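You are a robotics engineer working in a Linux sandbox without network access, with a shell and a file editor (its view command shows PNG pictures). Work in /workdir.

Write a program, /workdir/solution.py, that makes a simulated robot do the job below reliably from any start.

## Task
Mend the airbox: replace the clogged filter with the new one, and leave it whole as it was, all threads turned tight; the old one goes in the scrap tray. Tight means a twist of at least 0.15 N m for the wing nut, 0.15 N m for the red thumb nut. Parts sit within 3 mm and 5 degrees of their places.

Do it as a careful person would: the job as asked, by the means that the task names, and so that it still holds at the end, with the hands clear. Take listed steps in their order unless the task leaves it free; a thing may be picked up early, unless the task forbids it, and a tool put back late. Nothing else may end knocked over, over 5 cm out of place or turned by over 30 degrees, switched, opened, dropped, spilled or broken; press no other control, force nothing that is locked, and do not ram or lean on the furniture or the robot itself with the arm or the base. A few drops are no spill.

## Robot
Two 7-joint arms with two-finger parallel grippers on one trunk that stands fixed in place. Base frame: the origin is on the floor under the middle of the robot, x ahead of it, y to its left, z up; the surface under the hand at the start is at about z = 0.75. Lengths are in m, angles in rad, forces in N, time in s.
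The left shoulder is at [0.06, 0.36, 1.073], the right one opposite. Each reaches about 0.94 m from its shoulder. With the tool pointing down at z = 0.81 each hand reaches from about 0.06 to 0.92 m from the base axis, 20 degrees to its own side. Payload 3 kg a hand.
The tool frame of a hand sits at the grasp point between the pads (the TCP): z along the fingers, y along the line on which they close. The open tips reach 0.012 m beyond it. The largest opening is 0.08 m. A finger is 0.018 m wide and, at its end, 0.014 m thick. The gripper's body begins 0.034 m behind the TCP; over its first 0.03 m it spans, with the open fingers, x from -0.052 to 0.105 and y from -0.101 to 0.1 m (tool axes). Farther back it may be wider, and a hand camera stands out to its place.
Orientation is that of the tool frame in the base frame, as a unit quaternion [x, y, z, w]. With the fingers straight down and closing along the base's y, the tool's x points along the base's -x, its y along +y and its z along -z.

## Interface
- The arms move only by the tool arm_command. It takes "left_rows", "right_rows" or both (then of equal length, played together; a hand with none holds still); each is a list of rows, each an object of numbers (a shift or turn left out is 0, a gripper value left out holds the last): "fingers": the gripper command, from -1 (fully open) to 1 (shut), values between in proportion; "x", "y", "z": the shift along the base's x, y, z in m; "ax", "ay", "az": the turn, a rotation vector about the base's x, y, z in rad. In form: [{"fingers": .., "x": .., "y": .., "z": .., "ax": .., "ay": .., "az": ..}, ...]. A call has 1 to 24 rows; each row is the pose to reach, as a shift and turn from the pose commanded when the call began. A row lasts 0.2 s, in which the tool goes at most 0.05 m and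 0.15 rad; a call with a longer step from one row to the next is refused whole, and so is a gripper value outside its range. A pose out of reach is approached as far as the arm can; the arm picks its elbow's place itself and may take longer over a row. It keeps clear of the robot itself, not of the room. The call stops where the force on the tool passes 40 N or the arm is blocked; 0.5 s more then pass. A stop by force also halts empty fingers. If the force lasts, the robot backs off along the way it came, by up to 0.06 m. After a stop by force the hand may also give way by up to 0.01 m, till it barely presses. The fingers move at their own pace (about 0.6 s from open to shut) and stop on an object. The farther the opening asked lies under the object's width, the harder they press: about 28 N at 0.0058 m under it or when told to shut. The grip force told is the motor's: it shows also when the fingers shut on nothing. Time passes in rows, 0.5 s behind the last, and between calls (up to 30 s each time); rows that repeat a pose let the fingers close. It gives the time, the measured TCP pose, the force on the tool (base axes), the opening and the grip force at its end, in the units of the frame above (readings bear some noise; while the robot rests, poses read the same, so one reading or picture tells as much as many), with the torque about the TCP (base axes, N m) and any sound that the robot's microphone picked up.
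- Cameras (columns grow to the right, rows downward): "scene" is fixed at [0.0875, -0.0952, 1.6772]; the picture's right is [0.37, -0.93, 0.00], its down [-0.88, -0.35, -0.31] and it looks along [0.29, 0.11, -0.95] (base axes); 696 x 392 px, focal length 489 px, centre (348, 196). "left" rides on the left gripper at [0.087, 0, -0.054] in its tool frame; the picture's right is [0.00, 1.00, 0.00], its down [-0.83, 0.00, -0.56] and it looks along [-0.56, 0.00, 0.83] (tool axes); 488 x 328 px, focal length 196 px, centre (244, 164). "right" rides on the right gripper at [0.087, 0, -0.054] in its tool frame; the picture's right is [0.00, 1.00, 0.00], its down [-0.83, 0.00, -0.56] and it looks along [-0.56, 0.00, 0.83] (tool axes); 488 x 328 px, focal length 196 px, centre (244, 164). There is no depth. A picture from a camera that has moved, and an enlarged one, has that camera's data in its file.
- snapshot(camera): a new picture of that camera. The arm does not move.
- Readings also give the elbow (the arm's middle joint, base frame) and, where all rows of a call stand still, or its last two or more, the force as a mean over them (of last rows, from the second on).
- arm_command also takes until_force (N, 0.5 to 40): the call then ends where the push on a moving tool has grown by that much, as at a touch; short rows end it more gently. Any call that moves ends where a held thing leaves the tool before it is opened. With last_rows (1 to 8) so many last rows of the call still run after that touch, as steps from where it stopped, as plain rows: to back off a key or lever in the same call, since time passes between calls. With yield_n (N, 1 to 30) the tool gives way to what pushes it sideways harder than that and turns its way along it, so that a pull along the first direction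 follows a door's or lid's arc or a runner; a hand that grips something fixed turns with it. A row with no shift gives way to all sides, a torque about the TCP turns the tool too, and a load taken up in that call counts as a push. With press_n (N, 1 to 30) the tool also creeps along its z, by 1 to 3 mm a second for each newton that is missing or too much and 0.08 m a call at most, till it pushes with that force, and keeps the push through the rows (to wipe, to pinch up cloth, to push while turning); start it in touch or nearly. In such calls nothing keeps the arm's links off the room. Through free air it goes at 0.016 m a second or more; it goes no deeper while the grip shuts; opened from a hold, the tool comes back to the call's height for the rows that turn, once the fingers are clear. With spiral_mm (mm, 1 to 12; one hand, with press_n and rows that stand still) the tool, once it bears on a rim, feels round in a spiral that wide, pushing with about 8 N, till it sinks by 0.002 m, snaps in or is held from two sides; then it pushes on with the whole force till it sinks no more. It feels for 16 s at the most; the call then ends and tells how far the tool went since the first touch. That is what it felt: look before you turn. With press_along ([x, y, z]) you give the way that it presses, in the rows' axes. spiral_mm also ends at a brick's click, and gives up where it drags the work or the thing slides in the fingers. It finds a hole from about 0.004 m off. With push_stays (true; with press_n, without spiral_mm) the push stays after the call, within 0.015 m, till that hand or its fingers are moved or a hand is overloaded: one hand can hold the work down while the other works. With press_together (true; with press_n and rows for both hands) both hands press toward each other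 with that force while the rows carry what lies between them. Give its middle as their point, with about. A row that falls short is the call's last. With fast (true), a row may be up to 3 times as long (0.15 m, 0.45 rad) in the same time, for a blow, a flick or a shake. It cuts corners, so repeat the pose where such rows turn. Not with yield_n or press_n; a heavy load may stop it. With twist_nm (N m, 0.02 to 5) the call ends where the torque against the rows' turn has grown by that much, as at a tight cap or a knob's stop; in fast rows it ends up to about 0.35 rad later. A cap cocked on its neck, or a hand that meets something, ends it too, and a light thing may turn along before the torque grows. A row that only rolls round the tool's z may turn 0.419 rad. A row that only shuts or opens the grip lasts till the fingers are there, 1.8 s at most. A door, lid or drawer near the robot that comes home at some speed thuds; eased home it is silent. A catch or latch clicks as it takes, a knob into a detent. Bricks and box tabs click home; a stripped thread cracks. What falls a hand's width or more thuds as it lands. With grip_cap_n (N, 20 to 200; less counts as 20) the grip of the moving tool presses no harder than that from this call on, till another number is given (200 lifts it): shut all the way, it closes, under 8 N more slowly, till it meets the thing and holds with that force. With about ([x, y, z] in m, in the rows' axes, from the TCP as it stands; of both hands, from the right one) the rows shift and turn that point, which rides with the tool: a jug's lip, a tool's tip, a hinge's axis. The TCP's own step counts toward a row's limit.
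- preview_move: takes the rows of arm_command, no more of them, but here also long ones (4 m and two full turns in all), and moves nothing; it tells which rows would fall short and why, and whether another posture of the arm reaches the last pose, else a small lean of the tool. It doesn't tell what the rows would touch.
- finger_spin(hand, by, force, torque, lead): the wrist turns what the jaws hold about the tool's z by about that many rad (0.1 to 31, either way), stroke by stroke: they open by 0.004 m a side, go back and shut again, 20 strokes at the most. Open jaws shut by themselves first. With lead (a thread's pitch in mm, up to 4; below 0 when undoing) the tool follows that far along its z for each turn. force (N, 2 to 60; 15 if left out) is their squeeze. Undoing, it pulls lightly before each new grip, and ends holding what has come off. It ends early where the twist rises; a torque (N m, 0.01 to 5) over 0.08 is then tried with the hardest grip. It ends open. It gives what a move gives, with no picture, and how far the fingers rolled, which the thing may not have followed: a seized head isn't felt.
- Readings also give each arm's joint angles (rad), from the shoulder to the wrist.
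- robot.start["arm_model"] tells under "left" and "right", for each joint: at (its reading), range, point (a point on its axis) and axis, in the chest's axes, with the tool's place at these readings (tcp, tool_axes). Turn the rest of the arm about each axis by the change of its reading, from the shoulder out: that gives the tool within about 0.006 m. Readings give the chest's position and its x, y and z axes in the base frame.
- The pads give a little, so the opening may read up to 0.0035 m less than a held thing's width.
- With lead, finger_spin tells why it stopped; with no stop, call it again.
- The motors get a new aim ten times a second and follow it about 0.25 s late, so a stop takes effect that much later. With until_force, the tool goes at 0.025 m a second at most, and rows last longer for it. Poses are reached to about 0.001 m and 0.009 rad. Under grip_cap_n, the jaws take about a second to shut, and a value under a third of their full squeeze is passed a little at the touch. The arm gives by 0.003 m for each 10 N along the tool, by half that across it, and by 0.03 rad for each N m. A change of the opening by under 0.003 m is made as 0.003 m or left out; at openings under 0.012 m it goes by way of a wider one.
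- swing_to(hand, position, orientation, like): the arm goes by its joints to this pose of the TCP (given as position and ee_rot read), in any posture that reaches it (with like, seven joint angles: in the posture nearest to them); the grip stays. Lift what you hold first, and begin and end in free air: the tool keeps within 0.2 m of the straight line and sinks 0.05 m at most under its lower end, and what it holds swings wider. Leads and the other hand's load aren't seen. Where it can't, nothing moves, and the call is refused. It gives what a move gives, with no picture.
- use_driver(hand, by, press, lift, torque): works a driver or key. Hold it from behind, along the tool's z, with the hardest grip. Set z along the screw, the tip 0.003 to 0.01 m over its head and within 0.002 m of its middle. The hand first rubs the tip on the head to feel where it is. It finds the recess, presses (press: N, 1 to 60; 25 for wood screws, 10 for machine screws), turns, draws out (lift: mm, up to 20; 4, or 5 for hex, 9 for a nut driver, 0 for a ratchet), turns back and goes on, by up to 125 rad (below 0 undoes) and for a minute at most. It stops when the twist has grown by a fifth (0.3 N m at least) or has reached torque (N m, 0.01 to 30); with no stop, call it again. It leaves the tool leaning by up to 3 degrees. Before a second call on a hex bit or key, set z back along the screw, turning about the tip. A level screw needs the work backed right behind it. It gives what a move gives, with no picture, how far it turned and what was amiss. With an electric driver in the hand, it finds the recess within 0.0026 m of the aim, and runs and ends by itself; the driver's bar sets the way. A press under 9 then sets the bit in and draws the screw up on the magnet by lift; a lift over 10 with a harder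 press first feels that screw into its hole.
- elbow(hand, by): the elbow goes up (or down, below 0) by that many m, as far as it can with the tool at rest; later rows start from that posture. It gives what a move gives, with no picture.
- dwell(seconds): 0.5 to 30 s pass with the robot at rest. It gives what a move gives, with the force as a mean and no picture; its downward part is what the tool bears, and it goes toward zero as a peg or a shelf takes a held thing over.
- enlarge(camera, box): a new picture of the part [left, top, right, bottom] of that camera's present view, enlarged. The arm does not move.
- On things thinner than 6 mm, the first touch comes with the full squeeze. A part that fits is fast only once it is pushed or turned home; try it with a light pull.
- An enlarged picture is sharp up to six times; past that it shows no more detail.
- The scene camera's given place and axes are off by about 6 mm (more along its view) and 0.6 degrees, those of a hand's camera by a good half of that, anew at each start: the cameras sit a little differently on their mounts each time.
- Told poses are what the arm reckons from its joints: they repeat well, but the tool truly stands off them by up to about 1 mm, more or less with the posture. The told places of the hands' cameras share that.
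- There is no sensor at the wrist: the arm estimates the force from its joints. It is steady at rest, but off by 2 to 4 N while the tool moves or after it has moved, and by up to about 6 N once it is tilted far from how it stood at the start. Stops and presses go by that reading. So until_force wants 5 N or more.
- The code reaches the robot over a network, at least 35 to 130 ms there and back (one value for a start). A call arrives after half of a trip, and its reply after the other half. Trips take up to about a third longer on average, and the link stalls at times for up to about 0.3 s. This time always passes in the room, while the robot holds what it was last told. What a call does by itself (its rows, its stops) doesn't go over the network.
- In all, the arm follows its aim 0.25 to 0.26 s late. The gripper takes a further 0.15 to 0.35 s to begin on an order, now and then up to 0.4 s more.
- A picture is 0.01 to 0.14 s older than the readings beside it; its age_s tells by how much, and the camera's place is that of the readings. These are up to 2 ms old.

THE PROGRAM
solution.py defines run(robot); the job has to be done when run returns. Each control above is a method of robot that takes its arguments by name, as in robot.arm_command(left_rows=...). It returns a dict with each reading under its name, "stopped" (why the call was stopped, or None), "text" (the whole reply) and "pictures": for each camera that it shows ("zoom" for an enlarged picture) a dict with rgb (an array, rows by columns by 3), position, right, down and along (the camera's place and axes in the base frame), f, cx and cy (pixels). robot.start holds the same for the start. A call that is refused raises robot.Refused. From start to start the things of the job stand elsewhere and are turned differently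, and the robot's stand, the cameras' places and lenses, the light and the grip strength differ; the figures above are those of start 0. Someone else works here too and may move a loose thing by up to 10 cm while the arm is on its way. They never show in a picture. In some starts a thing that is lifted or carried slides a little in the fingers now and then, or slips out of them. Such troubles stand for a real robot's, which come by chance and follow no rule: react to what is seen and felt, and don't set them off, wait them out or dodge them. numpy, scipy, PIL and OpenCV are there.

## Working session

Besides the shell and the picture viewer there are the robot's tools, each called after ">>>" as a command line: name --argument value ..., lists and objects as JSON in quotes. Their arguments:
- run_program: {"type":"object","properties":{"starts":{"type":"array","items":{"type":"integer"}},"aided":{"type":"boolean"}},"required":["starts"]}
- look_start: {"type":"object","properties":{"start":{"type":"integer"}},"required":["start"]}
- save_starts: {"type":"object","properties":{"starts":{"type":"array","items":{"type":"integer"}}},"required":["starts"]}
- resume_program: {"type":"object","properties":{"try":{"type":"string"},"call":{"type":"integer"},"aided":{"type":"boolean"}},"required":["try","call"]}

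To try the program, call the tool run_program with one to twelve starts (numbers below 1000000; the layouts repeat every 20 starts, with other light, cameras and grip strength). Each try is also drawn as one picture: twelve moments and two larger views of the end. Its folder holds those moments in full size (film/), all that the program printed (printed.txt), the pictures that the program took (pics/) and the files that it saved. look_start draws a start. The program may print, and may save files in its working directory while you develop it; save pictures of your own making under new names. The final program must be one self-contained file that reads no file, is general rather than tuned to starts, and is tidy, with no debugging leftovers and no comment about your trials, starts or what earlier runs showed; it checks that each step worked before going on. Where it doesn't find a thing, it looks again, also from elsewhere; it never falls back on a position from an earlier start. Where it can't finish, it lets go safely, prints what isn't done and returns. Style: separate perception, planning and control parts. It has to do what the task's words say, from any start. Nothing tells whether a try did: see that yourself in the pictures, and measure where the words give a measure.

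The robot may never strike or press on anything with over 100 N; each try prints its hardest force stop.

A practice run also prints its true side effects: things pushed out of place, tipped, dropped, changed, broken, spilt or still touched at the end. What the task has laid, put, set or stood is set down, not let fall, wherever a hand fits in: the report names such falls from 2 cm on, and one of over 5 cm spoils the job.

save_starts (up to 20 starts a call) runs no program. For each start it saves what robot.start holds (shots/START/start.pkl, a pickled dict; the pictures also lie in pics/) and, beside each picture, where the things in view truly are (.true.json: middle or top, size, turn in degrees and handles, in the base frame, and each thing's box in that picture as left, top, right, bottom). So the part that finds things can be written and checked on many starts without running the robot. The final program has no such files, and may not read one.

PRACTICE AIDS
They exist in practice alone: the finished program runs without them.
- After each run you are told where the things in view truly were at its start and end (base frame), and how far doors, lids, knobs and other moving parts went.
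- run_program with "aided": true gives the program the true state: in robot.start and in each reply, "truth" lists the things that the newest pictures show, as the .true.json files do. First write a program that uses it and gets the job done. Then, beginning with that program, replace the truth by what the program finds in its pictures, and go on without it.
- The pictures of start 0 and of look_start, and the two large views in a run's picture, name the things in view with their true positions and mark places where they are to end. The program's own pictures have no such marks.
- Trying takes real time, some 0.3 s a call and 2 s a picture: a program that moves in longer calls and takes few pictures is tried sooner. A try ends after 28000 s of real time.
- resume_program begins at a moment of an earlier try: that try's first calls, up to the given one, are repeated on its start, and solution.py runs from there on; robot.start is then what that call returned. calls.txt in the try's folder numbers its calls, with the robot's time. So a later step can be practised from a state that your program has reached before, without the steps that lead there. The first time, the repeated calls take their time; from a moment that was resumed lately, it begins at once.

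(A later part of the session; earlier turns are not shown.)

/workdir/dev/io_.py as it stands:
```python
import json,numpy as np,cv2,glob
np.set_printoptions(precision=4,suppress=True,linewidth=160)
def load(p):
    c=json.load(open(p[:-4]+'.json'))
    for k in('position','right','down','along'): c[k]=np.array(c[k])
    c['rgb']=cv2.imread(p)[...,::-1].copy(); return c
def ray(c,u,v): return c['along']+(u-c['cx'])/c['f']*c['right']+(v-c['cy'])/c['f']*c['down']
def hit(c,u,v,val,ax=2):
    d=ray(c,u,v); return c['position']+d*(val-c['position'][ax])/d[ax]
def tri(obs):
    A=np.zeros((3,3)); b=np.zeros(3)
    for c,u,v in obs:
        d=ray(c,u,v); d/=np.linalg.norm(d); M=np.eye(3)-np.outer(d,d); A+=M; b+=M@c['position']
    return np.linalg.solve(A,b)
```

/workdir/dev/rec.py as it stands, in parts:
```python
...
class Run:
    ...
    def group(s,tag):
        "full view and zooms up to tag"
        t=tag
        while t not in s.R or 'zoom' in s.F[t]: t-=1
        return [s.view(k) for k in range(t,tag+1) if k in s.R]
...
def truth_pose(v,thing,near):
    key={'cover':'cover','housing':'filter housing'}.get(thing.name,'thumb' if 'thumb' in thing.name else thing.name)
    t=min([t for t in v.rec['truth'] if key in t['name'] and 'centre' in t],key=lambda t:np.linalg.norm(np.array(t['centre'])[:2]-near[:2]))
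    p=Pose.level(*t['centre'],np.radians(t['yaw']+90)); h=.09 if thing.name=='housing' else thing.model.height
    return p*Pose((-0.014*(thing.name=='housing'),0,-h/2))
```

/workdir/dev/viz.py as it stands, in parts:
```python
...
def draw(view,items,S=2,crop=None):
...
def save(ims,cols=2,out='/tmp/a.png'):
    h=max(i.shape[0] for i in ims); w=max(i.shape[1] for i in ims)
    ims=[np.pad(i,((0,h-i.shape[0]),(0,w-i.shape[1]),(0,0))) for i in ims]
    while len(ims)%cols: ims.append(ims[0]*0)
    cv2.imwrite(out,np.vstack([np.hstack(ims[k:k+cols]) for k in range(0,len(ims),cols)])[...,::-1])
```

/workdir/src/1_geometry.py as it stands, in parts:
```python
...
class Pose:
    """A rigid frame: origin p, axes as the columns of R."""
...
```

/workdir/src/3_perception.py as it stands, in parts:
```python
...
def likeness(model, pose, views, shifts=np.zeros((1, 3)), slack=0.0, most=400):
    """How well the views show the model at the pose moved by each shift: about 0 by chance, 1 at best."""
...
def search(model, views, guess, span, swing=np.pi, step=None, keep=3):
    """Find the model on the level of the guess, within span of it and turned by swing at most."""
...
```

```bash
cd /workdir && cat src/6_job.py
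```

```text
# ----------------------------------------------------------------------------
# The job
# ----------------------------------------------------------------------------

PITCH = 0.001 / (2 * np.pi)  # metres that a nut travels per radian
THREAD = 39.0  # radians from tight to off
HOVER = 0.045


class Failure(Exception):
    """The job cannot go on."""


class Slipped(Exception):
    """The held part has left the fingers."""


class Job:
    def __init__(self, robot):
        self.arm, self.spare = Arm(robot, "right"), Arm(robot, "left")
        self.camera = Camera(robot, "right")
        self.world = world = World()
        self.held = self.hold = None
        self.spots = {}
        self.seats = {world.cover: (0, 0, RIM), world.plate: (0, 0, 0.062), world.wing_nut: (0, 0, 0.077),
                      world.old_filter: (0, 0, 0.004), world.new_filter: (0, 0, 0.004),
                      world.thumb_nuts[0]: (0, -STUD_Y, 0.074), world.thumb_nuts[1]: (0, STUD_Y, 0.074)}
        self.inside = []

    # Looking

    def view(self):
        riders = [(fingers_model(self.arm.opening), self.arm.pose)]
        if self.held:
            riders.append((self.held.model, self.arm.pose * self.hold))
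        return self.camera.view(riders, [(thing.model, pose) for thing, pose in self.world.obstacles()])

    def seat(self, part):
        return self.world.housing.pose * Pose(self.seats[part])

    def set_housing(self, pose):
        """Note where the housing stands; the parts in it go along."""
        change = pose * self.world.housing.pose.inverse()
        self.world.housing.pose = pose
        for part in self.inside:
            part.pose = change * part.pose

    def survey(self):
        world, arm = self.world, self.arm
        self.spare.move((*self.spare.aim.p[:2], 1.15))
        self.spare.move((0.32, 0.58, 1.15), 0)
        arm.move((*arm.aim.p[:2], 1.12))
        views = []
        for y in (-0.2, 0.03):
            arm.move((0.42, y, 1.10), 0, (0, 0.3, 0))
            views.append(self.view())
        box, score = find_closed_box(world.cover.model, views)
        close = []
        for y, z, roll in ((0, 0.18, 0), (0, 0.09, 0), (0, 0.09, np.pi), (0, 0.09, np.pi / 2), (STUD_Y, 0.07, 0), (-STUD_Y, 0.07, 0)):
            if abs(box.yaw + roll - arm.aim_yaw) > 1:
                arm.roll(box.yaw + roll)
            arm.move(box.apply((0, y, z)), box.yaw + roll)
            close.append(self.view())
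            close.append(self.camera.close_up(close[-1], box.apply((0, 0, 0.02)), 0.045))
        self.camera.error, box = calibrate(views + close, world.cover.model, box, Pose())
        world.housing.pose = box.moved((0, 0, -RIM))
        self.inside = [world.cover, *world.thumb_nuts]
        for part in self.inside:
            part.pose = self.seat(part)
        world.tray.pose, _ = find_coloured(world.tray.model, views, BENCH)
        world.new_filter.pose, _ = find_coloured(world.new_filter.model, views, BENCH)
        world.corner, _ = find_bench_corner(views, box, world.tray.pose)
        world.leaflet.pose, _ = search(world.leaflet.model, views, Pose((box.p[0] + 0.28, box.p[1], BENCH)), 0.18, 0.35)
        self.spots = plan_parking(world, world.parts[:5])

    def close_ups(self, view, thing, pose):
        """The view, with enlarged pictures of what tells most about the thing's place."""
        world = self.world
        if thing is world.housing:
            balls = [(pose.apply((0, y, 0.076)), 0.02) for y in (-STUD_Y, STUD_Y)]
        elif thing is world.cover:
            balls = [(pose.apply((0, 0, 0.02)), 0.04)]
        else:
            balls = [(pose.apply((0, 0, 0.7 * thing.model.height)), thing.model.radius + 0.008)] * (thing is not world.tray)
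        return [view] + [self.camera.close_up(view, *ball) for ball in balls if view.shows(ball[0])]

    def sight(self, thing, view=None, span=0.012, swing=0.15):
        """Look for the thing near where it is thought to be. Gives its pose, or None."""
        view = view or self.view()
        pose, score = search(thing.model, [view], thing.pose, span, swing)
        if score > 0.2:
            views = self.close_ups(view, thing, pose)
            pose, score = search(thing.model, views, pose, 0.004, 0.003 / thing.model.radius, 0.0005)
        note("sight", thing, pose, score)
        return pose if score > 0.35 else None

    def locate(self, thing, view=None, swing=0.15):
        """Update the thing's pose. True if it was where it was thought to be."""
        pose = self.sight(thing, view, swing=swing)
        near = pose is not None
        if not near:
            self.arm.move(self.arm.aim.p + (0, 0, 0.09))
            pose = self.sight(thing, span=0.13, swing=np.pi)
            if pose is None:
                raise Failure(f"the {thing.name} was not found")
        if thing is self.world.housing:
            self.set_housing(pose)
        elif thing is self.world.cover and thing in self.inside:
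            self.set_housing(pose.moved((0, 0, -RIM)))
        else:
            thing.pose = pose
        return near

    def measure_hold(self, view):
        """Find how the part lies in the fingers."""
        part, tool = self.held, self.arm.pose
        rolls = (-0.15, 0, 0.15) if part is self.world.wing_nut else [0]
        pose, score = search_in_hand(part.model, self.close_ups(view, part, tool * self.hold), tool, self.hold, rolls)
        self.hold = tool.inverse() * pose
        note("hold", part, pose, score, self.hold)

    def rise_of(self, nut):
        """How far the nut stands over its seat, seen from over it."""
        view, seat = self.view(), Pose((*nut.pose.p[:2], self.seat(nut).p[2]), nut.pose.R)
        pose, score = search_on_stud(nut.model, self.close_ups(view, nut, seat), seat, np.pi / 2)
        note("rise", nut, pose, score, pose.p[2] - seat.p[2])
        if score < 0.35:
            raise Failure(f"the {nut.name} is not on its stud")
        nut.pose = pose
        return pose.p[2] - seat.p[2]

    # Moving

    def check_hold(self):
        part, arm = self.held, self.arm
        if part and (abs(arm.opening - part.width) > 0.004 or (arm.squeeze < 10 and not part.spread)):
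            raise Slipped

    def travel(self, goal, opening=None):
        """Go to the place (x, y, z, yaw) over or round all that is known."""
        arm = self.arm
        if opening is not None and abs(opening - arm.opening) > 0.003:
            arm.grip(opening)
        way = route(self.world, self.world.obstacles(), hand_balls(arm.opening, self.held), (*arm.aim.p, arm.aim_yaw), goal)
        if way is None:
            raise Failure("no safe way for the hand")
        for place in way:
            if np.abs(place - (*arm.aim.p, arm.aim_yaw)).max() > 0.001:
                if np.linalg.norm(place[:3] - arm.aim.p) < 0.01 and abs(place[3] - arm.aim_yaw) > 0.5:
                    arm.roll(place[3])
                went = arm.move(place[:3], place[3], step=0.03)
                self.check_hold()
                if not went:
                    raise Failure(f"the hand was stopped on its way: {arm.stopped}")
                arm.trust_readings()

    def grip_yaw(self, part):
        """The hand's yaw for taking the part."""
        world = self.world
        if part in self.inside:
            return 0.5 + wrap(part.pose.yaw - 0.5, np.pi) if part.model.symmetry else world.housing.pose.yaw
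        yaws = part.pose.yaw + np.array([-np.pi, 0, np.pi]) if part.model.symmetry else np.arange(-2, 6) * np.pi / 6
        places = np.array([(*part.pose.p[:2], part.pose.p[2] + part.grip_z, yaw) for yaw in yaws if -1.3 < yaw < 3.2])
        gaps = np.min([clearance(world, world.obstacles(but=part), hand_balls(part.ready), places + (0, 0, rise, 0))
                       for rise in (0, HOVER, 0.11)], axis=0)
        return places[np.argmax(np.minimum(gaps, 0.03) - 0.002 * np.abs(places[:, 3])), 3]

    def reach_for(self, part, roll=0.0):
        """Find the part and bring the open fingers round it."""
        arm = self.arm
        for _ in range(5):
            hand_yaw = self.grip_yaw(part)
            self.travel((*part.pose.p[:2], part.pose.p[2] + part.grip_z + HOVER, hand_yaw), part.ready)
            if not self.locate(part, swing=np.pi if part is self.world.wing_nut else 0.15):
                continue
            if part.model.symmetry:
                hand_yaw += wrap(part.pose.yaw - hand_yaw, np.pi)
            goal = part.pose.p + part.grip_z * UP
            arm.roll(hand_yaw + roll)
            arm.move(goal + 0.035 * UP)
            arm.move(goal + 0.022 * UP)
            if arm.lower(goal, until_force=8, step=0.004):
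                return
            arm.move(goal + HOVER * UP)
        raise Failure(f"the hand did not get round the {part.name}")

    def shut_on(self, part):
        self.arm.grip(part.width + 0.009 if part.spread else 0.0)
        return abs(self.arm.opening - part.width) < 0.003

    def take_over(self, part):
        """The part is in the fingers from now on."""
        hold = self.arm.pose.inverse() * part.pose
        self.held = part
        self.hold = Pose((hold.p[0], 0, hold.p[2]), DOWN)
        part.pose = None
        if part in self.inside:
            self.inside.remove(part)

    def lift_clear(self, rise):
        went = self.arm.move(self.arm.aim.p + rise * UP, step=0.012)
        self.check_hold()
        return went

    def pick(self, part):
        for _ in range(3):
            self.reach_for(part)
            if self.shut_on(part):
                inside = part in self.inside
                underside = part.pose.p[2]
                self.take_over(part)
                self.lift_clear(BENCH + MIDDLE_STUD_TOP + 0.012 - underside if inside else 0.02)
                return
            self.arm.grip(part.ready)
            self.arm.move(self.arm.aim.p + HOVER * UP)
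        raise Failure(f"the {part.name} could not be gripped")

    def let_go(self, pose):
        part, self.held = self.held, None
        self.arm.grip(0.008 if part.spread else part.ready)
        part.pose = pose
        self.arm.move(self.arm.aim.p + HOVER * UP, step=0.015)

    def tool_for(self, underside, yaw):
        """The TCP's position, yaw and lean that bring the held part upright onto the point."""
        level = hand_pose((0, 0, 0), yaw)
        axis = (level * self.hold).R[:, 2]
        lean = np.cross(axis, UP)
        if np.linalg.norm(lean) < 0.025:
            lean = np.zeros(3)
        return np.asarray(underside) - hand_pose((0, 0, 0), yaw, lean).apply(self.hold.p), yaw, lean

    def touch_down(self, underside, yaw, start):
        """Lower the part from start metres over the point until it bears. Gives how far over the point that is."""
        arm = self.arm
        position, yaw, lean = self.tool_for(underside, yaw)
        if arm.lower(position + start * UP, yaw, lean, until_force=7, step=0.005):
            arm.lower(position - 0.002 * UP, yaw, lean, until_force=6, step=0.0015)
        self.check_hold()
        return arm.pose.p[2] - position[2]

    def set_down(self, point, yaw):
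        part = self.held
        self.travel((point[0], point[1], point[2] + part.grip_z + HOVER, yaw))
        self.measure_hold(self.view())
        gap = self.touch_down(point, yaw, 0.004)
        note("down", part, gap)
        if gap > 0.003:
            raise Failure(f"something is in the way of the {part.name}")
        self.let_go(Pose.level(*point, (self.arm.pose * self.hold).yaw))

    def park(self):
        spot = self.spots[self.held]
        self.set_down((spot[0], spot[1], BENCH), spot[3])

    def scrap(self):
        tray = self.world.tray
        for _ in range(3):
            self.travel((*tray.pose.p[:2], BENCH + 0.11, 0.0))
            if self.locate(tray):
                break
        self.set_down(tray.pose.p + 0.004 * UP, 0.0)

    def stud_tip(self, part):
        """The tip of the stud that the part goes onto; for the cover, the point between two of them."""
        side = part is self.world.cover or part in self.world.thumb_nuts
        return np.r_[self.seat(part).p[:2], BENCH + (SIDE_STUD_TOP if side else MIDDLE_STUD_TOP)]

    def aim_at_stud(self):
        """Bring the held part over its stud, and measure both. Gives the stud's tip."""
        part, world = self.held, self.world
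        for _ in range(5):
            box = world.housing.pose
            over = self.stud_tip(part) + (box.R @ (0.08, 0, 0.05) if part is world.cover else 0.025 * UP)
            self.travel((*over + part.grip_z * UP, box.yaw))
            view = self.view()
            if self.locate(world.cover if world.cover in self.inside else world.housing, view):
                break
        self.measure_hold(view)
        tip = self.stud_tip(part)
        if part in (world.wing_nut, *world.thumb_nuts):
            found, score = search(stud_model(), [self.camera.close_up(view, tip, 0.01)], Pose(tip), 0.003, step=0.0003)
            note("stud", (found.p - tip) * 1000, score)
            tip = found.p
        return tip

    def fit(self, rest=0.0):
        """Put the held part over its stud and lower it until it lies rest metres over its seat."""
        part, arm, world = self.held, self.arm, self.world
        for attempt in range(5):
            tip = self.aim_at_stud()
            yaw = world.housing.pose.yaw
            if part is world.cover:
                yaw -= (hand_pose((0, 0, 0), 0) * self.hold).yaw
            point = np.r_[tip[:2], self.seat(part).p[2] + rest]
            position, yaw, lean = self.tool_for(tip, yaw)
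            arm.move(position + 0.018 * UP, yaw, lean)
            arm.move(position + 0.009 * UP, yaw, lean)
            arm.lower(position + 0.003 * UP, yaw, lean)
            note("over", (arm.pose.p - position) * 1000)
            if arm.lower(position - 0.004 * UP, yaw, lean, until_force=6, step=0.0015):
                gap = self.touch_down(point, yaw, min(0.004, tip[2] - 0.004 - point[2]))
            else:
                gap = arm.pose.p[2] - position[2] + tip[2] - point[2]
            note("fit", part, gap, (arm.pose.p - position)[:2] * 1000)
            if gap < 0.002:
                return Pose.level(*point, (arm.pose * self.hold).yaw)
            arm.move(position + 0.015 * UP, yaw, lean, step=0.01)
        raise Failure(f"the {part.name} does not go onto its stud")

    def install(self, rest=0.0):
        part = self.held
        self.let_go(self.fit(rest))
        self.inside.append(part)

    def carry(self, part, deliver):
        for _ in range(4):
            try:
                self.pick(part)
                return deliver()
            except Slipped:
                self.recover(part)

    def recover(self, part):
        arm, world = self.arm, self.world
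        where = arm.pose.p
        self.held = None
        arm.grip(part.ready)
        arm.move(np.r_[where[:2], 0.97])
        view = self.view()
        note("SLIPPED", part, where, peek=True)
        guess = Pose.level(*where[:2], BENCH, arm.yaw)
        found = [search(part.model, [view], guess, 0.13), search(part.model, [view], self.seat(part), 0.01)]
        pose, score = max(found, key=lambda f: f[1])
        note("found", part, pose, score)
        if score < 0.45:
            raise Failure(f"the {part.name} slipped")
        part.pose = pose
        if pose.p[2] > BENCH + 0.001:
            self.inside.append(part)

    # Threads

    def stroke_for(self, nut, way):
        """The hand's yaws at the start and the end of the next stroke; way is 1 to undo, -1 to do up."""
        arm = self.arm
        if nut is not self.world.wing_nut:
            return arm.middle_yaw - 2 * way, arm.middle_yaw + 2 * way
        start = arm.middle_yaw - 0.8 * way
        return start + wrap(arm.aim_yaw - start, np.pi), arm.middle_yaw + way * np.pi / 2

    def leave(self, nut):
        """Let go of the nut and look at it from over it. Gives its rise."""
        arm = self.arm
        arm.grip(nut.ready)
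        arm.move(arm.aim.p + HOVER * UP, step=0.015)
        if nut is self.world.wing_nut:
            nut.pose = Pose.level(*nut.pose.p, arm.aim_yaw + np.pi / 2)
        arm.roll(self.grip_yaw(nut))
        return self.rise_of(nut)

    def unscrew(self, nut):
        arm = self.arm
        self.reach_for(nut, np.pi / 2 * (nut is self.world.wing_nut))
        seated, turned = nut.pose.p + nut.grip_z * UP, 0.0
        start, end = self.stroke_for(nut, 1)
        arm.regrip(nut.ready, seated, start)
        note("before", nut, peek=True)
        arm.twist_pressing(steps(0, 0.8, 0.08) + steps(0.8, end - start, 0.3), 22)
        turned = arm.yaw - start
        note("broken", nut, turned, peek=True)
        while turned < THREAD + 3:
            start, end = self.stroke_for(nut, 1)
            if not arm.regrip(nut.ready, seated + min(turned + 2, THREAD) * PITCH * UP, start, end - start):
                raise Failure("stroke stopped")
            turned += end - start
        if self.leave(nut) < 0.004:
            raise Failure(f"the {nut.name} does not come loose")

    def screw_down(self, nut):
        arm = self.arm
        self.reach_for(nut, np.pi / 2 * (nut is self.world.wing_nut))
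        loose, turned = nut.pose.p + nut.grip_z * UP, 0.0
        while turned < THREAD + 12:
            start, end = self.stroke_for(nut, -1)
            position = loose - min(turned + 2, THREAD) * PITCH * UP
            if 4 < turned < THREAD - 8 + end - start:
                if not arm.regrip(nut.ready, position, start, end - start):
                    raise Failure("stroke stopped")
                turned += start - end
                continue
            arm.regrip(nut.ready, position, start)
            end = max(end, start - 3.4)
            if turned <= 4:
                arm.twist_pressing(steps(0, end - start, 0.25), 6)
            elif not arm.twist_pressing(steps(0, end - start, 0.145), 20, twist_nm=0.3):
                turned += start - arm.yaw
                note("stop", nut, turned, peek=True)
                advances = []
                while len(advances) < 2 or max(advances[-2:]) > 0.04:
                    start = arm.yaw
                    free = arm.twist_pressing(steps(0, -0.44, 0.02), 22, twist_nm=0.4)
                    advances.append(start - arm.yaw)
                    note("last", nut, start - arm.yaw, peek=True)
                    turned += start - arm.yaw
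                    start = arm.yaw
                    if free:
                        break
                else:
                    break
            turned += start - arm.yaw
        note("done", nut, turned, peek=True)
        self.leave(nut)

    def run(self):
        world = self.world
        self.survey()
        for nut in world.thumb_nuts:
            self.unscrew(nut)
            self.carry(nut, self.park)
        self.carry(world.cover, self.park)
        self.inside = [world.wing_nut, world.plate, world.old_filter]
        for part in self.inside:
            part.pose = self.seat(part)
        self.unscrew(world.wing_nut)
        self.carry(world.wing_nut, self.park)
        self.carry(world.plate, self.park)
        self.carry(world.old_filter, self.scrap)
        self.carry(world.new_filter, self.install)
        self.carry(world.plate, self.install)
        self.carry(world.wing_nut, lambda: self.install(THREAD * PITCH))
        self.screw_down(world.wing_nut)
        self.carry(world.cover, self.install)
        for nut in world.thumb_nuts:
            self.carry(nut, lambda: self.install(THREAD * PITCH))
            self.screw_down(nut)
        self.travel((*world.housing.pose.p[:2], 1.0, 0.0))
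        self.view()


def run(robot):
    try:
        Job(robot).run()
    except Failure as failure:
        print("Not done:", failure)
```

```bash
cd /workdir && cat dev/spy.py dev/sum.py dev/rec.py dev/viz.py dev/build.sh; ls runs | tail -30
```

```text
# ---- dev only ----
import pickle, traceback, time
np.set_printoptions(precision=2, suppress=True, linewidth=200)
class Spy:
    def __init__(s, robot):
        s.r = robot; s.start = robot.start; s.Refused = robot.Refused; s.n = 0; s.truth = robot.start.get('truth') or []; s.f = open('log.txt', 'w'); s.t = 0; s.T = {}
    def log(s, *a): print(*a, file=s.f, flush=True)
    def __getattr__(s, name):
        def call(**kw):
            s.n += 1
            r = getattr(s.r, name)(**kw)
            for p in (r.get('pictures') or {}).values(): p['tag'] = s.n
            if 'truth' in r and name == 'snapshot':
                s.truth = r['truth']
                for t in s.truth:
                    if 'centre' in t and any(k in t['name'] for k in ('tray', 'leaflet', 'filter housing')):
                        o = s.T.get(t['name'])
                        if o and np.abs(np.subtract(o['centre'], t['centre'])).max() > 0.008: s.log('   MOVED', s.n, t['name'], o['centre'], o['yaw'], t['centre'], t['yaw'])
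                        s.T[t['name']] = t
            if 'right_position' in r and 'left_rows' not in kw:
                s.t = r['t']; o = {k: v for k, v in kw.items() if not k.endswith('rows')}
                g = lambda k: r['right_' + k]
                s.log(f"  c{s.n} t{r['t']:.0f} n{len(kw.get('right_rows', []))} {o or ''} p{g('position')} y{Pose(R=Rotation.from_quat(g('ee_rot')).as_matrix()).yaw:.2f} F{g('contact_force')} Mz{g('moment')[2]} w{g('grip_width')} g{g('grip_force')}", short(r['stopped']), r.get('heard') or '')
            return r
        return call
def short(t):
    import re
    return 'STOP ' + re.sub(r'stopped in |\(right hand\)|the | on tool', '', t)[:60] if t else ''
SPY = None; REC = []
KEY = {'cover': 'cover', 'housing': 'filter housing', 'scrap tray': 'scrap tray'}
def truth_of(thing, near):
    key = KEY.get(thing.name, 'thumb' if 'thumb' in thing.name else thing.name)
    c = [t for t in SPY.truth if key in t['name'] and 'centre' in t]
    return min(c, key=lambda t: np.linalg.norm(np.array(t['centre'])[:2] - near[:2]), default=None)
def note(what, *a, peek=False):
    out = []; thing = None
    for x in a:
        if isinstance(x, Thing): thing = x; out.append(x.name)
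        elif isinstance(x, Pose) and thing is not None and x is a[1]:
            t = truth_of(thing, x.p); mid = x.apply((0.014 * (thing.name == 'housing'), 0, (thing.model.height if thing.name != 'housing' else .09) / 2))
            out.append(f"at{np.round(x.p, 4).tolist()} yaw{np.degrees(x.yaw):.1f}" + (f" err{(mid - t['centre']) * 1000} tyaw{t['yaw'] + 90} tilt{t['tilt']}" if t else ''))
        elif isinstance(x, Pose): out.append(f"p{x.p * 1000} r{np.degrees(turn_vector(x.R @ DOWN))}")
        elif isinstance(x, float): out.append(f"{x:.4f}")
        else: out.append(str(x))
    if peek and SPY.start.get('truth') is not None:
        SPY.snapshot(camera='right'); t = truth_of(thing, JOB.arm.pose.p); h = truth_of(JOB.world.housing, JOB.arm.pose.p)
        out.append(f"T{t and (t['centre'], t['yaw'], t['tilt'])} H{h and (h['centre'][:2], h['yaw'])}")
    SPY.log(f"{what} c{SPY.n}", *out)
_vi = View.__init__
def _view_init(self, picture, *a, **k):
    _vi(self, picture, *a, **k)
    if 'tag' in picture:
        names = {id(t.model): t.name for t in JOB.world.parts + [JOB.world.housing, JOB.world.tray, JOB.world.leaflet]}
        pk = lambda L: [(names.get(id(m), 'fingers'), p.p, p.R) for m, p in L]
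        REC.append(dict(tag=picture['tag'], err=(JOB.camera.error.p, JOB.camera.error.R), opening=JOB.arm.opening, riders=pk(self.riders), others=pk(self.blockers[len(self.riders):]), truth=SPY.truth))
View.__init__ = _view_init
_ji = Job.__init__
def _job_init(self, robot):
    global JOB
    JOB = self; _ji(self, robot)
Job.__init__ = _job_init
_run = run
def run(robot):
    global SPY
    SPY = Spy(robot); t0 = time.process_time()
    try: _run(SPY)
    except Exception:
        SPY.log(traceback.format_exc()); print(traceback.format_exc()[-300:])
    pickle.dump(REC, open('views.pkl', 'wb')); print(f'cpu {time.process_time() - t0:.0f}')
import sys,glob,re
for d in sorted(glob.glob(f'runs/{sys.argv[1]}_start*'),key=lambda d:int(d.split('start')[1])):
    L=open(d+'/log.txt').read().splitlines(); o=[]
    for l in L:
        w=l.split()
        if not w: continue
        name=''.join(x[0] for x in w[2:4])
        if w[0] in('SLIPPED','found','MOVED') or 'Error' in l: o.append('\n    '+l.strip()[:150]+'\n    ')
        elif w[0]=='sight' and float(w[-1])<.45: o.append(f'low:{name}{w[1]}={w[-1][:4]}')
        elif w[0]=='hold':
            s=float(re.search(r' ([-\d.]+) p\[',l).group(1))
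            if s<.55: o.append(f'lowhold:{name}{w[1]}={s:.2f}')
        elif w[0]=='fit' and float(re.search(r' (-?0\.\d{4}) ',l).group(1))>.002: o.append(f'miss:{name}{w[1]}')
        elif w[0]=='done': o.append(f'{name}={float(re.search(r" (-?[0-9.]+)( T|$)",l).group(1)):.1f}')
        elif 'passed' in l or 'blocked' in l: o.append('HARD'+w[0])
    print(d.split('_')[1],' '.join(o))
from bundle import *; import pickle,re
W=World(); THINGS={t.name:t for t in W.parts+[W.housing,W.tray,W.leaflet]}
class Run:
    def __init__(s,d):
        s.d=d if d.startswith('runs') else glob.glob('runs/'+d)[0]; s.R={r['tag']:r for r in pickle.load(open(s.d+'/views.pkl','rb'))}; s.log=open(s.d+'/log.txt').read().splitlines()
        fs=sorted([f for f in glob.glob(s.d+'/pics/*.png') if '/000_' not in f],key=lambda f:int(f.split('/')[-1].split('_')[0])); s.F={}; k=0
        for t,r in sorted(s.R.items()):
            p=(Pose(*r['riders'][0][1:])*MOUNT).p
            while np.linalg.norm(np.array(json.load(open(fs[k][:-4]+'.json'))['position'])-p)>0.003: k+=1
            s.F[t]=fs[k]; k+=1
    def view(s,tag):
        r=s.R[tag]; f=s.F[tag]
        un=lambda L:[(fingers_model(r['opening']) if n=='fingers' else THINGS[n].model,Pose(p,R)) for n,p,R in L]
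        v=View(load(f),Pose(*r['err']),un(r['riders']),un(r['others'])); v.tool=v.riders[0][1]; v.rec=r; v.zoom='zoom' in f; v.tag=tag; return v
    def group(s,tag):
        "full view and zooms up to tag"
        t=tag
        while t not in s.R or 'zoom' in s.F[t]: t-=1
        return [s.view(k) for k in range(t,tag+1) if k in s.R]
    def notes(s,what,name):
        return [int(l.split()[1][1:]) for l in s.log if l.startswith(what+' ') and name in l]
def truth_pose(v,thing,near):
    key={'cover':'cover','housing':'filter housing'}.get(thing.name,'thumb' if 'thumb' in thing.name else thing.name)
    t=min([t for t in v.rec['truth'] if key in t['name'] and 'centre' in t],key=lambda t:np.linalg.norm(np.array(t['centre'])[:2]-near[:2]))
    p=Pose.level(*t['centre'],np.radians(t['yaw']+90)); h=.09 if thing.name=='housing' else thing.model.height
    return p*Pose((-0.014*(thing.name=='housing'),0,-h/2))
import cv2,numpy as np
def draw(view,items,S=2,crop=None):
    im=cv2.resize(view.rgb,None,fx=S,fy=S,interpolation=cv2.INTER_CUBIC)
    for model,pose in items:
        pts,_=model.seen_edges(pose,view)
        for u,v in view.project(pose.apply(pts)):
            cv2.circle(im,(int(((u+.5)*S-.5)*16),int(((v+.5)*S-.5)*16)),14,(0,255,0),-1,cv2.LINE_AA,4)
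    if crop is not None:
        im=im[crop[1]*S:crop[3]*S,crop[0]*S:crop[2]*S]
    return im
def save(ims,cols=2,out='/tmp/a.png'):
    h=max(i.shape[0] for i in ims); w=max(i.shape[1] for i in ims)
    ims=[np.pad(i,((0,h-i.shape[0]),(0,w-i.shape[1]),(0,0))) for i in ims]
    while len(ims)%cols: ims.append(ims[0]*0)
    cv2.imwrite(out,np.vstack([np.hstack(ims[k:k+cols]) for k in range(0,len(ims),cols)])[...,::-1])
cd /workdir; cat src/[1-9]_*.py dev/spy.py $1 > solution.py; python3 -c "import solution"
012_start4
012_start7
013_start0
013_start2
013_start4
013_start7
014_start1
014_start10
014_start11
014_start12
014_start2
014_start3
014_start4
014_start5
014_start6
014_start7
014_start8
014_start9
015_start0
015_start12
015_start13
015_start14
015_start15
015_start16
015_start17
015_start18
015_start19
015_start4
015_start5
015_start7
```

```bash
cd /workdir && for s in 13 14; do echo == $s; grep -n 'clogged' runs/015_start$s/log.txt | cut -c1-200; tail -12 runs/015_start$s/log.txt | cut -c1-200; done; echo; tail -8 runs/015_start18/log.txt | cut -c1-220
```

```text
== 13
187:sight c215 clogged filter at[0.4817, -0.1595, 0.754] yaw3.8 err[-6.29  0.52  0.  ] tyaw18.0 tilt0 0.7622
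195:sight c224 clogged filter at[0.4818, -0.1592, 0.754] yaw3.8 err[-6.19 -0.25  0.  ] tyaw18.0 tilt0 0.7668
203:sight c233 clogged filter at[0.4817, -0.1588, 0.754] yaw3.8 err[-6.31  0.19  0.  ] tyaw18.0 tilt0 0.7601
211:sight c242 clogged filter at[0.4818, -0.1588, 0.754] yaw3.8 err[-6.24  0.22  0.  ] tyaw18.0 tilt0 0.7692
219:sight c251 clogged filter at[0.4818, -0.1587, 0.754] yaw3.8 err[-6.24  0.34  0.  ] tyaw18.0 tilt0 0.7569
  c243 t431 n1  p[0.4822, -0.159, 0.8473] y0.07 F[1.4, -0.5, -1.8] Mz0.02 w0.0115 g0.0  
  c244 t432 n1  p[0.4824, -0.1591, 0.8348] y0.07 F[1.6, -1.6, -1.5] Mz0.15 w0.0115 g0.1  
  c245 t433 n6 {'until_force': 8} p[0.4823, -0.1588, 0.8235] y0.07 F[1.7, -0.3, -1.5] Mz0.26 w0.0115 g0.1 STOP row 5 : force on tool changed by as much as was asked; comma 
  c246 t434 n1  p[0.4812, -0.1583, 0.8577] y0.07 F[1.3, -0.3, -3.5] Mz0.13 w0.0115 g0.0  
  c247 t435 n1  p[0.4817, -0.1589, 0.8694] y0.07 F[-0.7, 0.2, -1.2] Mz0.06 w0.0115 g0.1  
  c248 t436 n1  p[0.4818, -0.1586, 0.8696] y0.07 F[-0.5, 0.2, -1.3] Mz0.07 w0.0115 g0.0  
  c249 t436 n1  p[0.4816, -0.1586, 0.8585] y0.07 F[0.9, -0.9, -1.4] Mz0.07 w0.0115 g0.0  
sight c251 clogged filter at[0.4818, -0.1587, 0.754] yaw3.8 err[-6.24  0.34  0.  ] tyaw18.0 tilt0 0.7569
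  c252 t437 n1  p[0.4816, -0.1587, 0.8475] y0.07 F[-0.1, 1.8, -0.4] Mz0.31 w0.0115 g0.0  
  c253 t438 n1  p[0.4816, -0.1588, 0.8342] y0.07 F[0.1, -1.0, -1.2] Mz0.37 w0.0115 g0.2  
  c254 t440 n6 {'until_force': 8} p[0.482, -0.1586, 0.8235] y0.07 F[-0.2, 0.3, -0.7] Mz0.27 w0.0112 g0.0 STOP row 6 : force on tool changed by as much as was asked; comma 
  c255 t441 n1  p[0.4807, -0.1584, 0.8574] y0.07 F[-0.7, 0.4, -0.3] Mz-0.01 w0.0115 g0.1  
== 14
187:sight c215 clogged filter at[0.421, -0.1214, 0.754] yaw17.7 err[-5.98 -1.37  0.  ] tyaw27.0 tilt0 0.6828
195:sight c224 clogged filter at[0.4209, -0.1211, 0.754] yaw17.7 err[-5.13 -1.14  0.  ] tyaw27.0 tilt0 0.6928
202:sight c232 clogged filter at[0.4203, -0.1208, 0.754] yaw17.7 err[-5.74 -0.82  0.  ] tyaw27.0 tilt0 0.6565
210:sight c241 clogged filter at[0.4201, -0.1209, 0.754] yaw17.7 err[-5.94 -0.88  0.  ] tyaw27.0 tilt0 0.7005
219:sight c251 clogged filter at[0.4196, -0.1212, 0.754] yaw17.7 err[-5.38 -1.18  0.  ] tyaw30.0 tilt0 0.7052
227:sight c260 clogged filter at[0.4191, -0.1206, 0.754] yaw17.7 err[-5.94 -0.58  0.  ] tyaw31.0 tilt0 0.7057
235:sight c269 clogged filter at[0.4204, -0.1206, 0.754] yaw17.7 err[-5.59 -0.57  0.  ] tyaw29.0 tilt0 0.7013
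243:sight c278 clogged filter at[0.4204, -0.1207, 0.754] yaw17.7 err[-5.61 -0.75  0.  ] tyaw29.0 tilt0 0.7021
251:sight c287 clogged filter at[0.4196, -0.1207, 0.754] yaw17.7 err[-5.4  -0.72  0.  ] tyaw29.0 tilt0 0.7093
  c279 t491 n1  p[0.4211, -0.1209, 0.8481] y0.31 F[-0.9, -0.4, -0.2] Mz0.05 w0.0112 g0.0  
  c280 t492 n1  p[0.4208, -0.1204, 0.8351] y0.31 F[-0.2, 0.3, 0.2] Mz0.15 w0.0112 g0.1  
  c281 t494 n6 {'until_force': 8} p[0.421, -0.1212, 0.8229] y0.31 F[-0.2, 0.0, -0.5] Mz-0.02 w0.0112 g0.1 STOP row 5 : force on tool changed by as much as was asked; comma 
  c282 t495 n2  p[0.421, -0.121, 0.8581] y0.31 F[-0.3, 0.6, -0.4] Mz-0.07 w0.0112 g0.1  
  c283 t496 n1  p[0.4209, -0.121, 0.8702] y0.31 F[-0.3, 0.8, -0.4] Mz-0.15 w0.0112 g0.0  
  c284 t497 n1  p[0.4208, -0.1207, 0.8703] y0.31 F[-0.2, 0.9, -0.5] Mz-0.05 w0.0112 g0.1  
  c285 t497 n1  p[0.4206, -0.1202, 0.858] y0.31 F[0.3, 0.7, 0.4] Mz0.06 w0.0112 g0.0  
sight c287 clogged filter at[0.4196, -0.1207, 0.754] yaw17.7 err[-5.4  -0.72  0.  ] tyaw29.0 tilt0 0.7093
  c288 t499 n1  p[0.4193, -0.1203, 0.848] y0.31 F[-0.8, 0.3, 0.3] Mz0.11 w0.0112 g0.0  
  c289 t500 n1  p[0.419, -0.1199, 0.8353] y0.31 F[-0.6, 0.1, 0.2] Mz0.1 w0.0112 g0.0  
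  c290 t501 n6 {'until_force': 8} p[0.4198, -0.1214, 0.8232] y0.31 F[-1.0, 0.3, -0.7] Mz0.17 w0.0112 g0.0 STOP row 5 : force on tool changed by as much as was asked; comma 
  c291 t502 n1  p[0.4197, -0.1198, 0.8578] y0.31 F[-1.1, 0.5, -0.7] Mz-0.05 w0.0112 g0.0  

  c372 t654 n4  p[0.4529, -0.0033, 0.887] y1.81 F[0.6, 0.7, -1.0] Mz-0.24 w0.0462 g0.1  
rise c374 wing nut at[0.4522, -0.0043, 0.8275] yaw128.4 err[ 0.18 -0.34  0.5 ] tyaw-52.0 tilt0 0.7545 0.0005
  c375 t656 n1  p[0.4527, -0.0033, 0.8865] y1.80 F[0.4, 0.7, 0.4] Mz-0.12 w0.0742 g0.1  
  c376 t660 n15  p[0.3513, -0.4191, 0.8864] y0.01 F[0.8, 1.2, 0.2] Mz-0.12 w0.0742 g0.0  
  c377 t661 n3  p[0.3516, -0.418, 0.8144] y0.00 F[0.9, 1.3, 0.3] Mz0.02 w0.0742 g0.1  
sight c379 cover at[0.3519, -0.4122, 0.75] yaw1.1 err[-24.15  58.81   0.  ] tyaw-2.0 tilt0 0.1702
  c380 t663 n3  p[0.3514, -0.418, 0.9048] y0.00 F[1.5, 0.5, 0.0] Mz-0.07 w0.0742 g0.1  
sight c382 cover at[0.3769, -0.4706, 0.75] yaw-1.5 err[0.92 0.42 0.  ] tyaw-2.0 tilt0 0.6843
```

```bash
cd /workdir/dev && cat bundle.py | head -20; cat > t16.py <<'E'
import sys; sys.path.insert(0,'dev')
from rec import *; from viz import *
ims=[]
for name,tag in (('015_start13',215),('015_start14',215)):
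    r=Run(name); vs=r.group(tag); th=THINGS['clogged filter']
    l=[x for x in r.log if x.startswith(f'sight c{tag}')][0]; p=eval(re.search(r'at(\[.*?\])',l).group(1))
    tp=truth_pose(vs[0],th,np.array(p))
    v=vs[-1]
    ims+= [draw(v,[(th.model,Pose(p))],1.5 if 0 else 1), draw(v,[(th.model,tp)],1)]
    print(likeness(th.model,tp,vs),likeness(th.model,Pose(p),vs))
save(ims,2)
E
cd .. && python3 dev/t16.py
```

```text
import sys,glob; sys.path.insert(0,'/workdir/dev')
from io_ import *; from percept import *; from viz import *
MOUNT=Pose((0.0866,0,-0.0536),np.array([[0,1,0],[-0.8259,0,-0.5638],[-0.5638,0,0.8259]]).T)
def mk(p,err=None,w=0.08):
    v=View(load(p),err); v.tool=v.told*MOUNT.inverse(); v.blockers=[(fingers_model(w),v.tool)]; v.riders=list(v.blockers); return v
def bundle(views,scene,P,free,rounds=((0.002,0.0015,0.001),(0.0007,0.0005,0.0004,0.0003),(0.0003,0.0002,0.0002))):
    """scene(P,i,view)->[(model,pose)]; P has ex,ey,ez,rx,ry,rz,fs"""
    f0=[v.f for v in views]
    def setcam(P):
        e=Pose((P['ex'],P['ey'],P['ez']),turn((P['rx'],P['ry'],P['rz'])))
        for v,f in zip(views,f0): v.pose=v.told*e; v.f=f*(1+P.get('fs',0))
    def alle(m,p,v): return joined([m.edges]+[f for s in m.solids for f in s.flanks(p.local(v.pose.p))])
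    for rs in rounds:
        setcam(P); masks=[]
        for i,v in enumerate(views):
            items=scene(P,i,v); mm=[]
            for m,p in items:
                pts,_=alle(m,p,v); w=p.apply(pts); k=v.shows(w)&~m.hides(p,w,v.pose.p,-0.0003)
                for o,q in items+v.blockers:
                    if o is not m: k&=~o.hides(q,w,v.pose.p,0.0004 if (o,q) in v.blockers else -0.0002)
[0.0972] [0.7618]
[0.1205] [0.6833]
```

View /tmp/a.png

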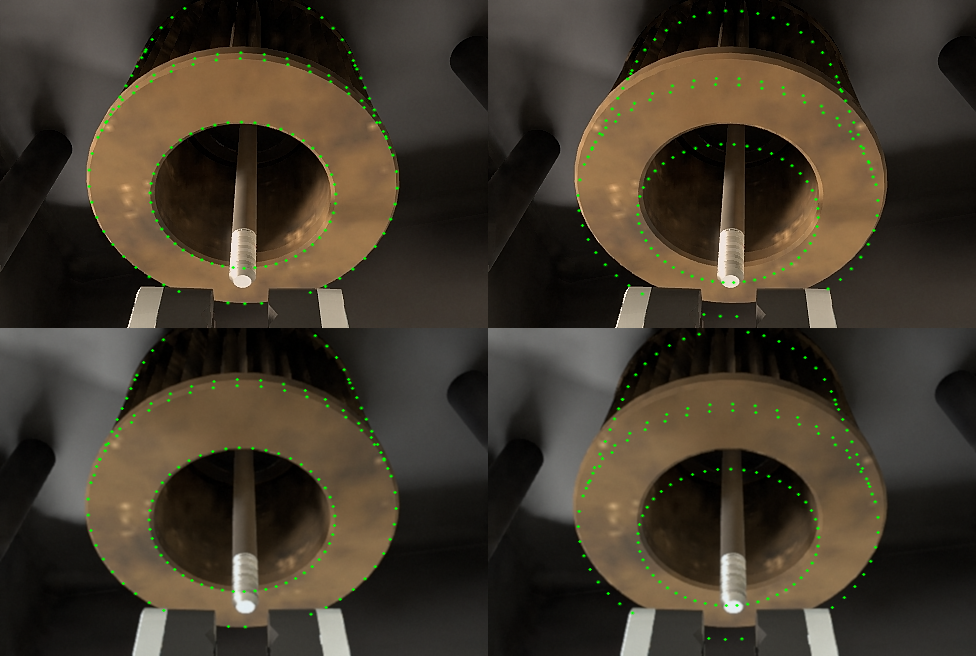

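```bash
cd /workdir && grep -H 'sight.*clogged' runs/01[45]_start*/log.txt | awk -F: '!s[$1]++' | cut -c6-140; python3 - <<'E'
import pickle
for s in (13,14,12,15):
    R=pickle.load(open(f'runs/015_start{s}/views.pkl','rb'))
    r=[r for r in R if any('clogged' in t['name'] for t in r['truth'])][-1 if s in(13,14) else 3]
    print(s,[ {k:t[k] for k in ('name','centre','size','yaw')} for t in r['truth'] if 'clogged' in t['name'] or 'housing' in t['name'] and 'centre' in t])
E
sed -n 186,194p runs/015_start13/log.txt | cut -c1-200; grep -n -A6 'sight.*clogged' runs/015_start12/log.txt | head -8 | cut -c1-200
```

```text
014_start1/log.txt:sight c202 clogged filter at[0.3832, -0.0629, 0.754] yaw-12.7 err[0.18 0.14 0.  ] tyaw36.0 tilt0 0.6600
014_start10/log.txt:sight c203 clogged filter at[0.3637, -0.0069, 0.754] yaw-5.8 err[-0.3   0.09  0.  ] tyaw-5.0 tilt0 0.6616
014_start11/log.txt:sight c203 clogged filter at[0.4616, 0.0517, 0.754] yaw1.9 err[ 0.65 -0.29  0.  ] tyaw39.0 tilt0 0.7542
014_start12/log.txt:sight c200 clogged filter at[0.4888, -0.0759, 0.754] yaw-34.1 err[0.77 0.09 0.  ] tyaw-45.0 tilt0 0.7012
014_start2/log.txt:sight c200 clogged filter at[0.4572, -0.0999, 0.754] yaw7.3 err[0.24 1.06 0.  ] tyaw10.0 tilt0 0.7492
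014_start8/log.txt:sight c200 clogged filter at[0.4897, -0.1171, 0.754] yaw-9.4 err[ 0.67 -0.05  0.  ] tyaw-7.0 tilt0 0.7229
014_start9/log.txt:sight c206 clogged filter at[0.3837, -0.0265, 0.754] yaw-13.5 err[-0.28 -0.49  0.  ] tyaw-13.0 tilt0 0.7116
015_start0/log.txt:sight c215 clogged filter at[0.3662, -0.0675, 0.754] yaw-12.4 err[ 0.22 -0.49  0.  ] tyaw-7.0 tilt0 0.7231
015_start12/log.txt:sight c212 clogged filter at[0.4885, -0.0755, 0.754] yaw-34.4 err[ 0.49 -0.48  0.  ] tyaw-34.0 tilt0 0.7107
015_start13/log.txt:sight c215 clogged filter at[0.4817, -0.1595, 0.754] yaw3.8 err[-6.29  0.52  0.  ] tyaw18.0 tilt0 0.7622
015_start14/log.txt:sight c215 clogged filter at[0.421, -0.1214, 0.754] yaw17.7 err[-5.98 -1.37  0.  ] tyaw27.0 tilt0 0.6828
015_start15/log.txt:sight c212 clogged filter at[0.5078, -0.1032, 0.754] yaw-10.7 err[0.8  0.82 0.  ] tyaw-4.0 tilt0 0.6755
015_start16/log.txt:sight c215 clogged filter at[0.4774, -0.0455, 0.754] yaw-3.0 err[-0.6  -1.49  0.  ] tyaw5.0 tilt0 0.7532
015_start17/log.txt:sight c213 clogged filter at[0.3846, 0.0221, 0.754] yaw-3.6 err[-0.44  0.06  0.  ] tyaw-3.0 tilt0 0.7436
015_start18/log.txt:sight c214 clogged filter at[0.4508, -0.0038, 0.754] yaw-2.8 err[0.84 0.25 0.  ] tyaw-2.0 tilt0 0.7994
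015_start19/log.txt:sight c213 clogged filter at[0.4602, -0.1775, 0.754] yaw2.8 err[0.19 0.55 0.  ] tyaw3.0 tilt0 0.7244
015_start4/log.txt:sight c213 clogged filter at[0.5156, 0.002, 0.754] yaw-11.6 err[0.63 0.98 0.  ] tyaw1.0 tilt0 0.7677
015_start5/log.txt:sight c217 clogged filter at[0.473, -0.0288, 0.754] yaw-2.1 err[-0.03  0.17  0.  ] tyaw9.0 tilt0 0.6857
015_start7/log.txt:sight c214 clogged filter at[0.4309, -0.0121, 0.754] yaw20.5 err[-0.06 -0.06  0.  ] tyaw27.0 tilt0 0.7099
13 [{'name': 'air filter housing', 'centre': [0.501, -0.155, 0.795], 'size': [0.21, 0.168, 0.09], 'yaw': -73.0}, {'name': 'housing cover', 'centre': [0.423, -0.4, 0.766], 'size': [0.21, 0.14, 0.032], 'yaw': -90.0}, {'name': 'clogged filter', 'centre': [0.488, -0.159, 0.783], 'size': [0.084, 0.082, 0.058], 'yaw': -72.0}]
14 [{'name': 'air filter housing', 'centre': [0.438, -0.113, 0.795], 'size': [0.21, 0.168, 0.09], 'yaw': -63.0}, {'name': 'housing cover', 'centre': [0.529, -0.358, 0.766], 'size': [0.21, 0.14, 0.032], 'yaw': -60.0}, {'name': 'clogged filter', 'centre': [0.425, -0.12, 0.783], 'size': [0.084, 0.082, 0.058], 'yaw': -61.0}]
12 [{'name': 'air filter housing', 'centre': [0.5, -0.083, 0.795], 'size': [0.21, 0.168, 0.09], 'yaw': -124.0}, {'name': 'housing cover', 'centre': [0.654, -0.293, 0.766], 'size': [0.21, 0.14, 0.032], 'yaw': -30.0}, {'name': 'clogged filter', 'centre': [0.488, -0.075, 0.783], 'size': [0.084, 0.082, 0.058], 'yaw': -124.0}]
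15 [{'name': 'air filter housing', 'centre': [0.521, -0.105, 0.795], 'size': [0.21, 0.168, 0.09], 'yaw': -94.0}, {'name': 'housing cover', 'centre': [0.45, -0.354, 0.766], 'size': [0.21, 0.14, 0.032], 'yaw': -90.0}, {'name': 'clogged filter', 'centre': [0.507, -0.104, 0.783], 'size': [0.084, 0.082, 0.058], 'yaw': -94.0}]
  c213 t411 n1  p[0.4887, -0.1589, 0.8584] y0.06 F[-0.4, 0.5, -1.8] Mz0.14 w0.0115 g0.1  
sight c215 clogged filter at[0.4817, -0.1595, 0.754] yaw3.8 err[-6.29  0.52  0.  ] tyaw18.0 tilt0 0.7622
  c216 t412 n1  p[0.481, -0.1597, 0.8478] y0.07 F[0.2, 1.7, -0.9] Mz0.17 w0.0115 g0.1  
  c217 t413 n1  p[0.4811, -0.1596, 0.8346] y0.06 F[1.1, 0.4, 0.3] Mz0.15 w0.0115 g0.0  
  c218 t414 n6 {'until_force': 8} p[0.4818, -0.1595, 0.8243] y0.06 F[-0.5, 0.7, -1.9] Mz0.1 w0.0115 g0.2 STOP row 5 : force on tool changed by as much as was asked; comma 
  c219 t415 n1  p[0.4817, -0.159, 0.8577] y0.07 F[1.2, -0.6, -1.2] Mz0.07 w0.0115 g0.2  
  c220 t416 n1  p[0.4815, -0.1596, 0.8696] y0.07 F[-0.6, 0.6, -3.4] Mz0.14 w0.0115 g0.1  
  c221 t416 n1  p[0.4817, -0.1595, 0.8695] y0.07 F[-0.6, 0.4, -3.2] Mz0.14 w0.0115 g0.1  
  c222 t417 n1  p[0.4816, -0.1591, 0.8573] y0.07 F[0.1, 0.7, -0.8] Mz0.22 w0.0115 g0.1  
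184:sight c212 clogged filter at[0.4885, -0.0755, 0.754] yaw-34.4 err[ 0.49 -0.48  0.  ] tyaw-34.0 tilt0 0.7107
185-  c213 t410 n1  p[0.4886, -0.0761, 0.8478] y-0.60 F[-1.1, -0.3, 1.4] Mz0.2 w0.0113 g0.1  
186-  c214 t411 n1  p[0.4885, -0.0763, 0.8356] y-0.60 F[0.0, -0.4, 2.6] Mz-0.01 w0.0113 g0.2  
187-  c215 t413 n6 {'until_force': 8} p[0.4884, -0.0755, 0.8127] y-0.60 F[-1.6, 0.0, 2.6] Mz0.22 w0.0113 g0.1  
188-  c216 t418 n1  p[0.4884, -0.0755, 0.8128] y-0.60 F[-1.7, 0.0, 2.8] Mz0.21 w0.0203 g0.1  
189-  c217 t421 n9  p[0.4887, -0.0759, 0.9099] y-0.60 F[0.0, -0.7, -1.1] Mz-0.04 w0.0203 g0.0  
190-  c218 t422 n1  p[0.4885, -0.076, 0.922] y-0.60 F[0.6, 0.3, -1.2] Mz-0.22 w0.0203 g0.1  
```

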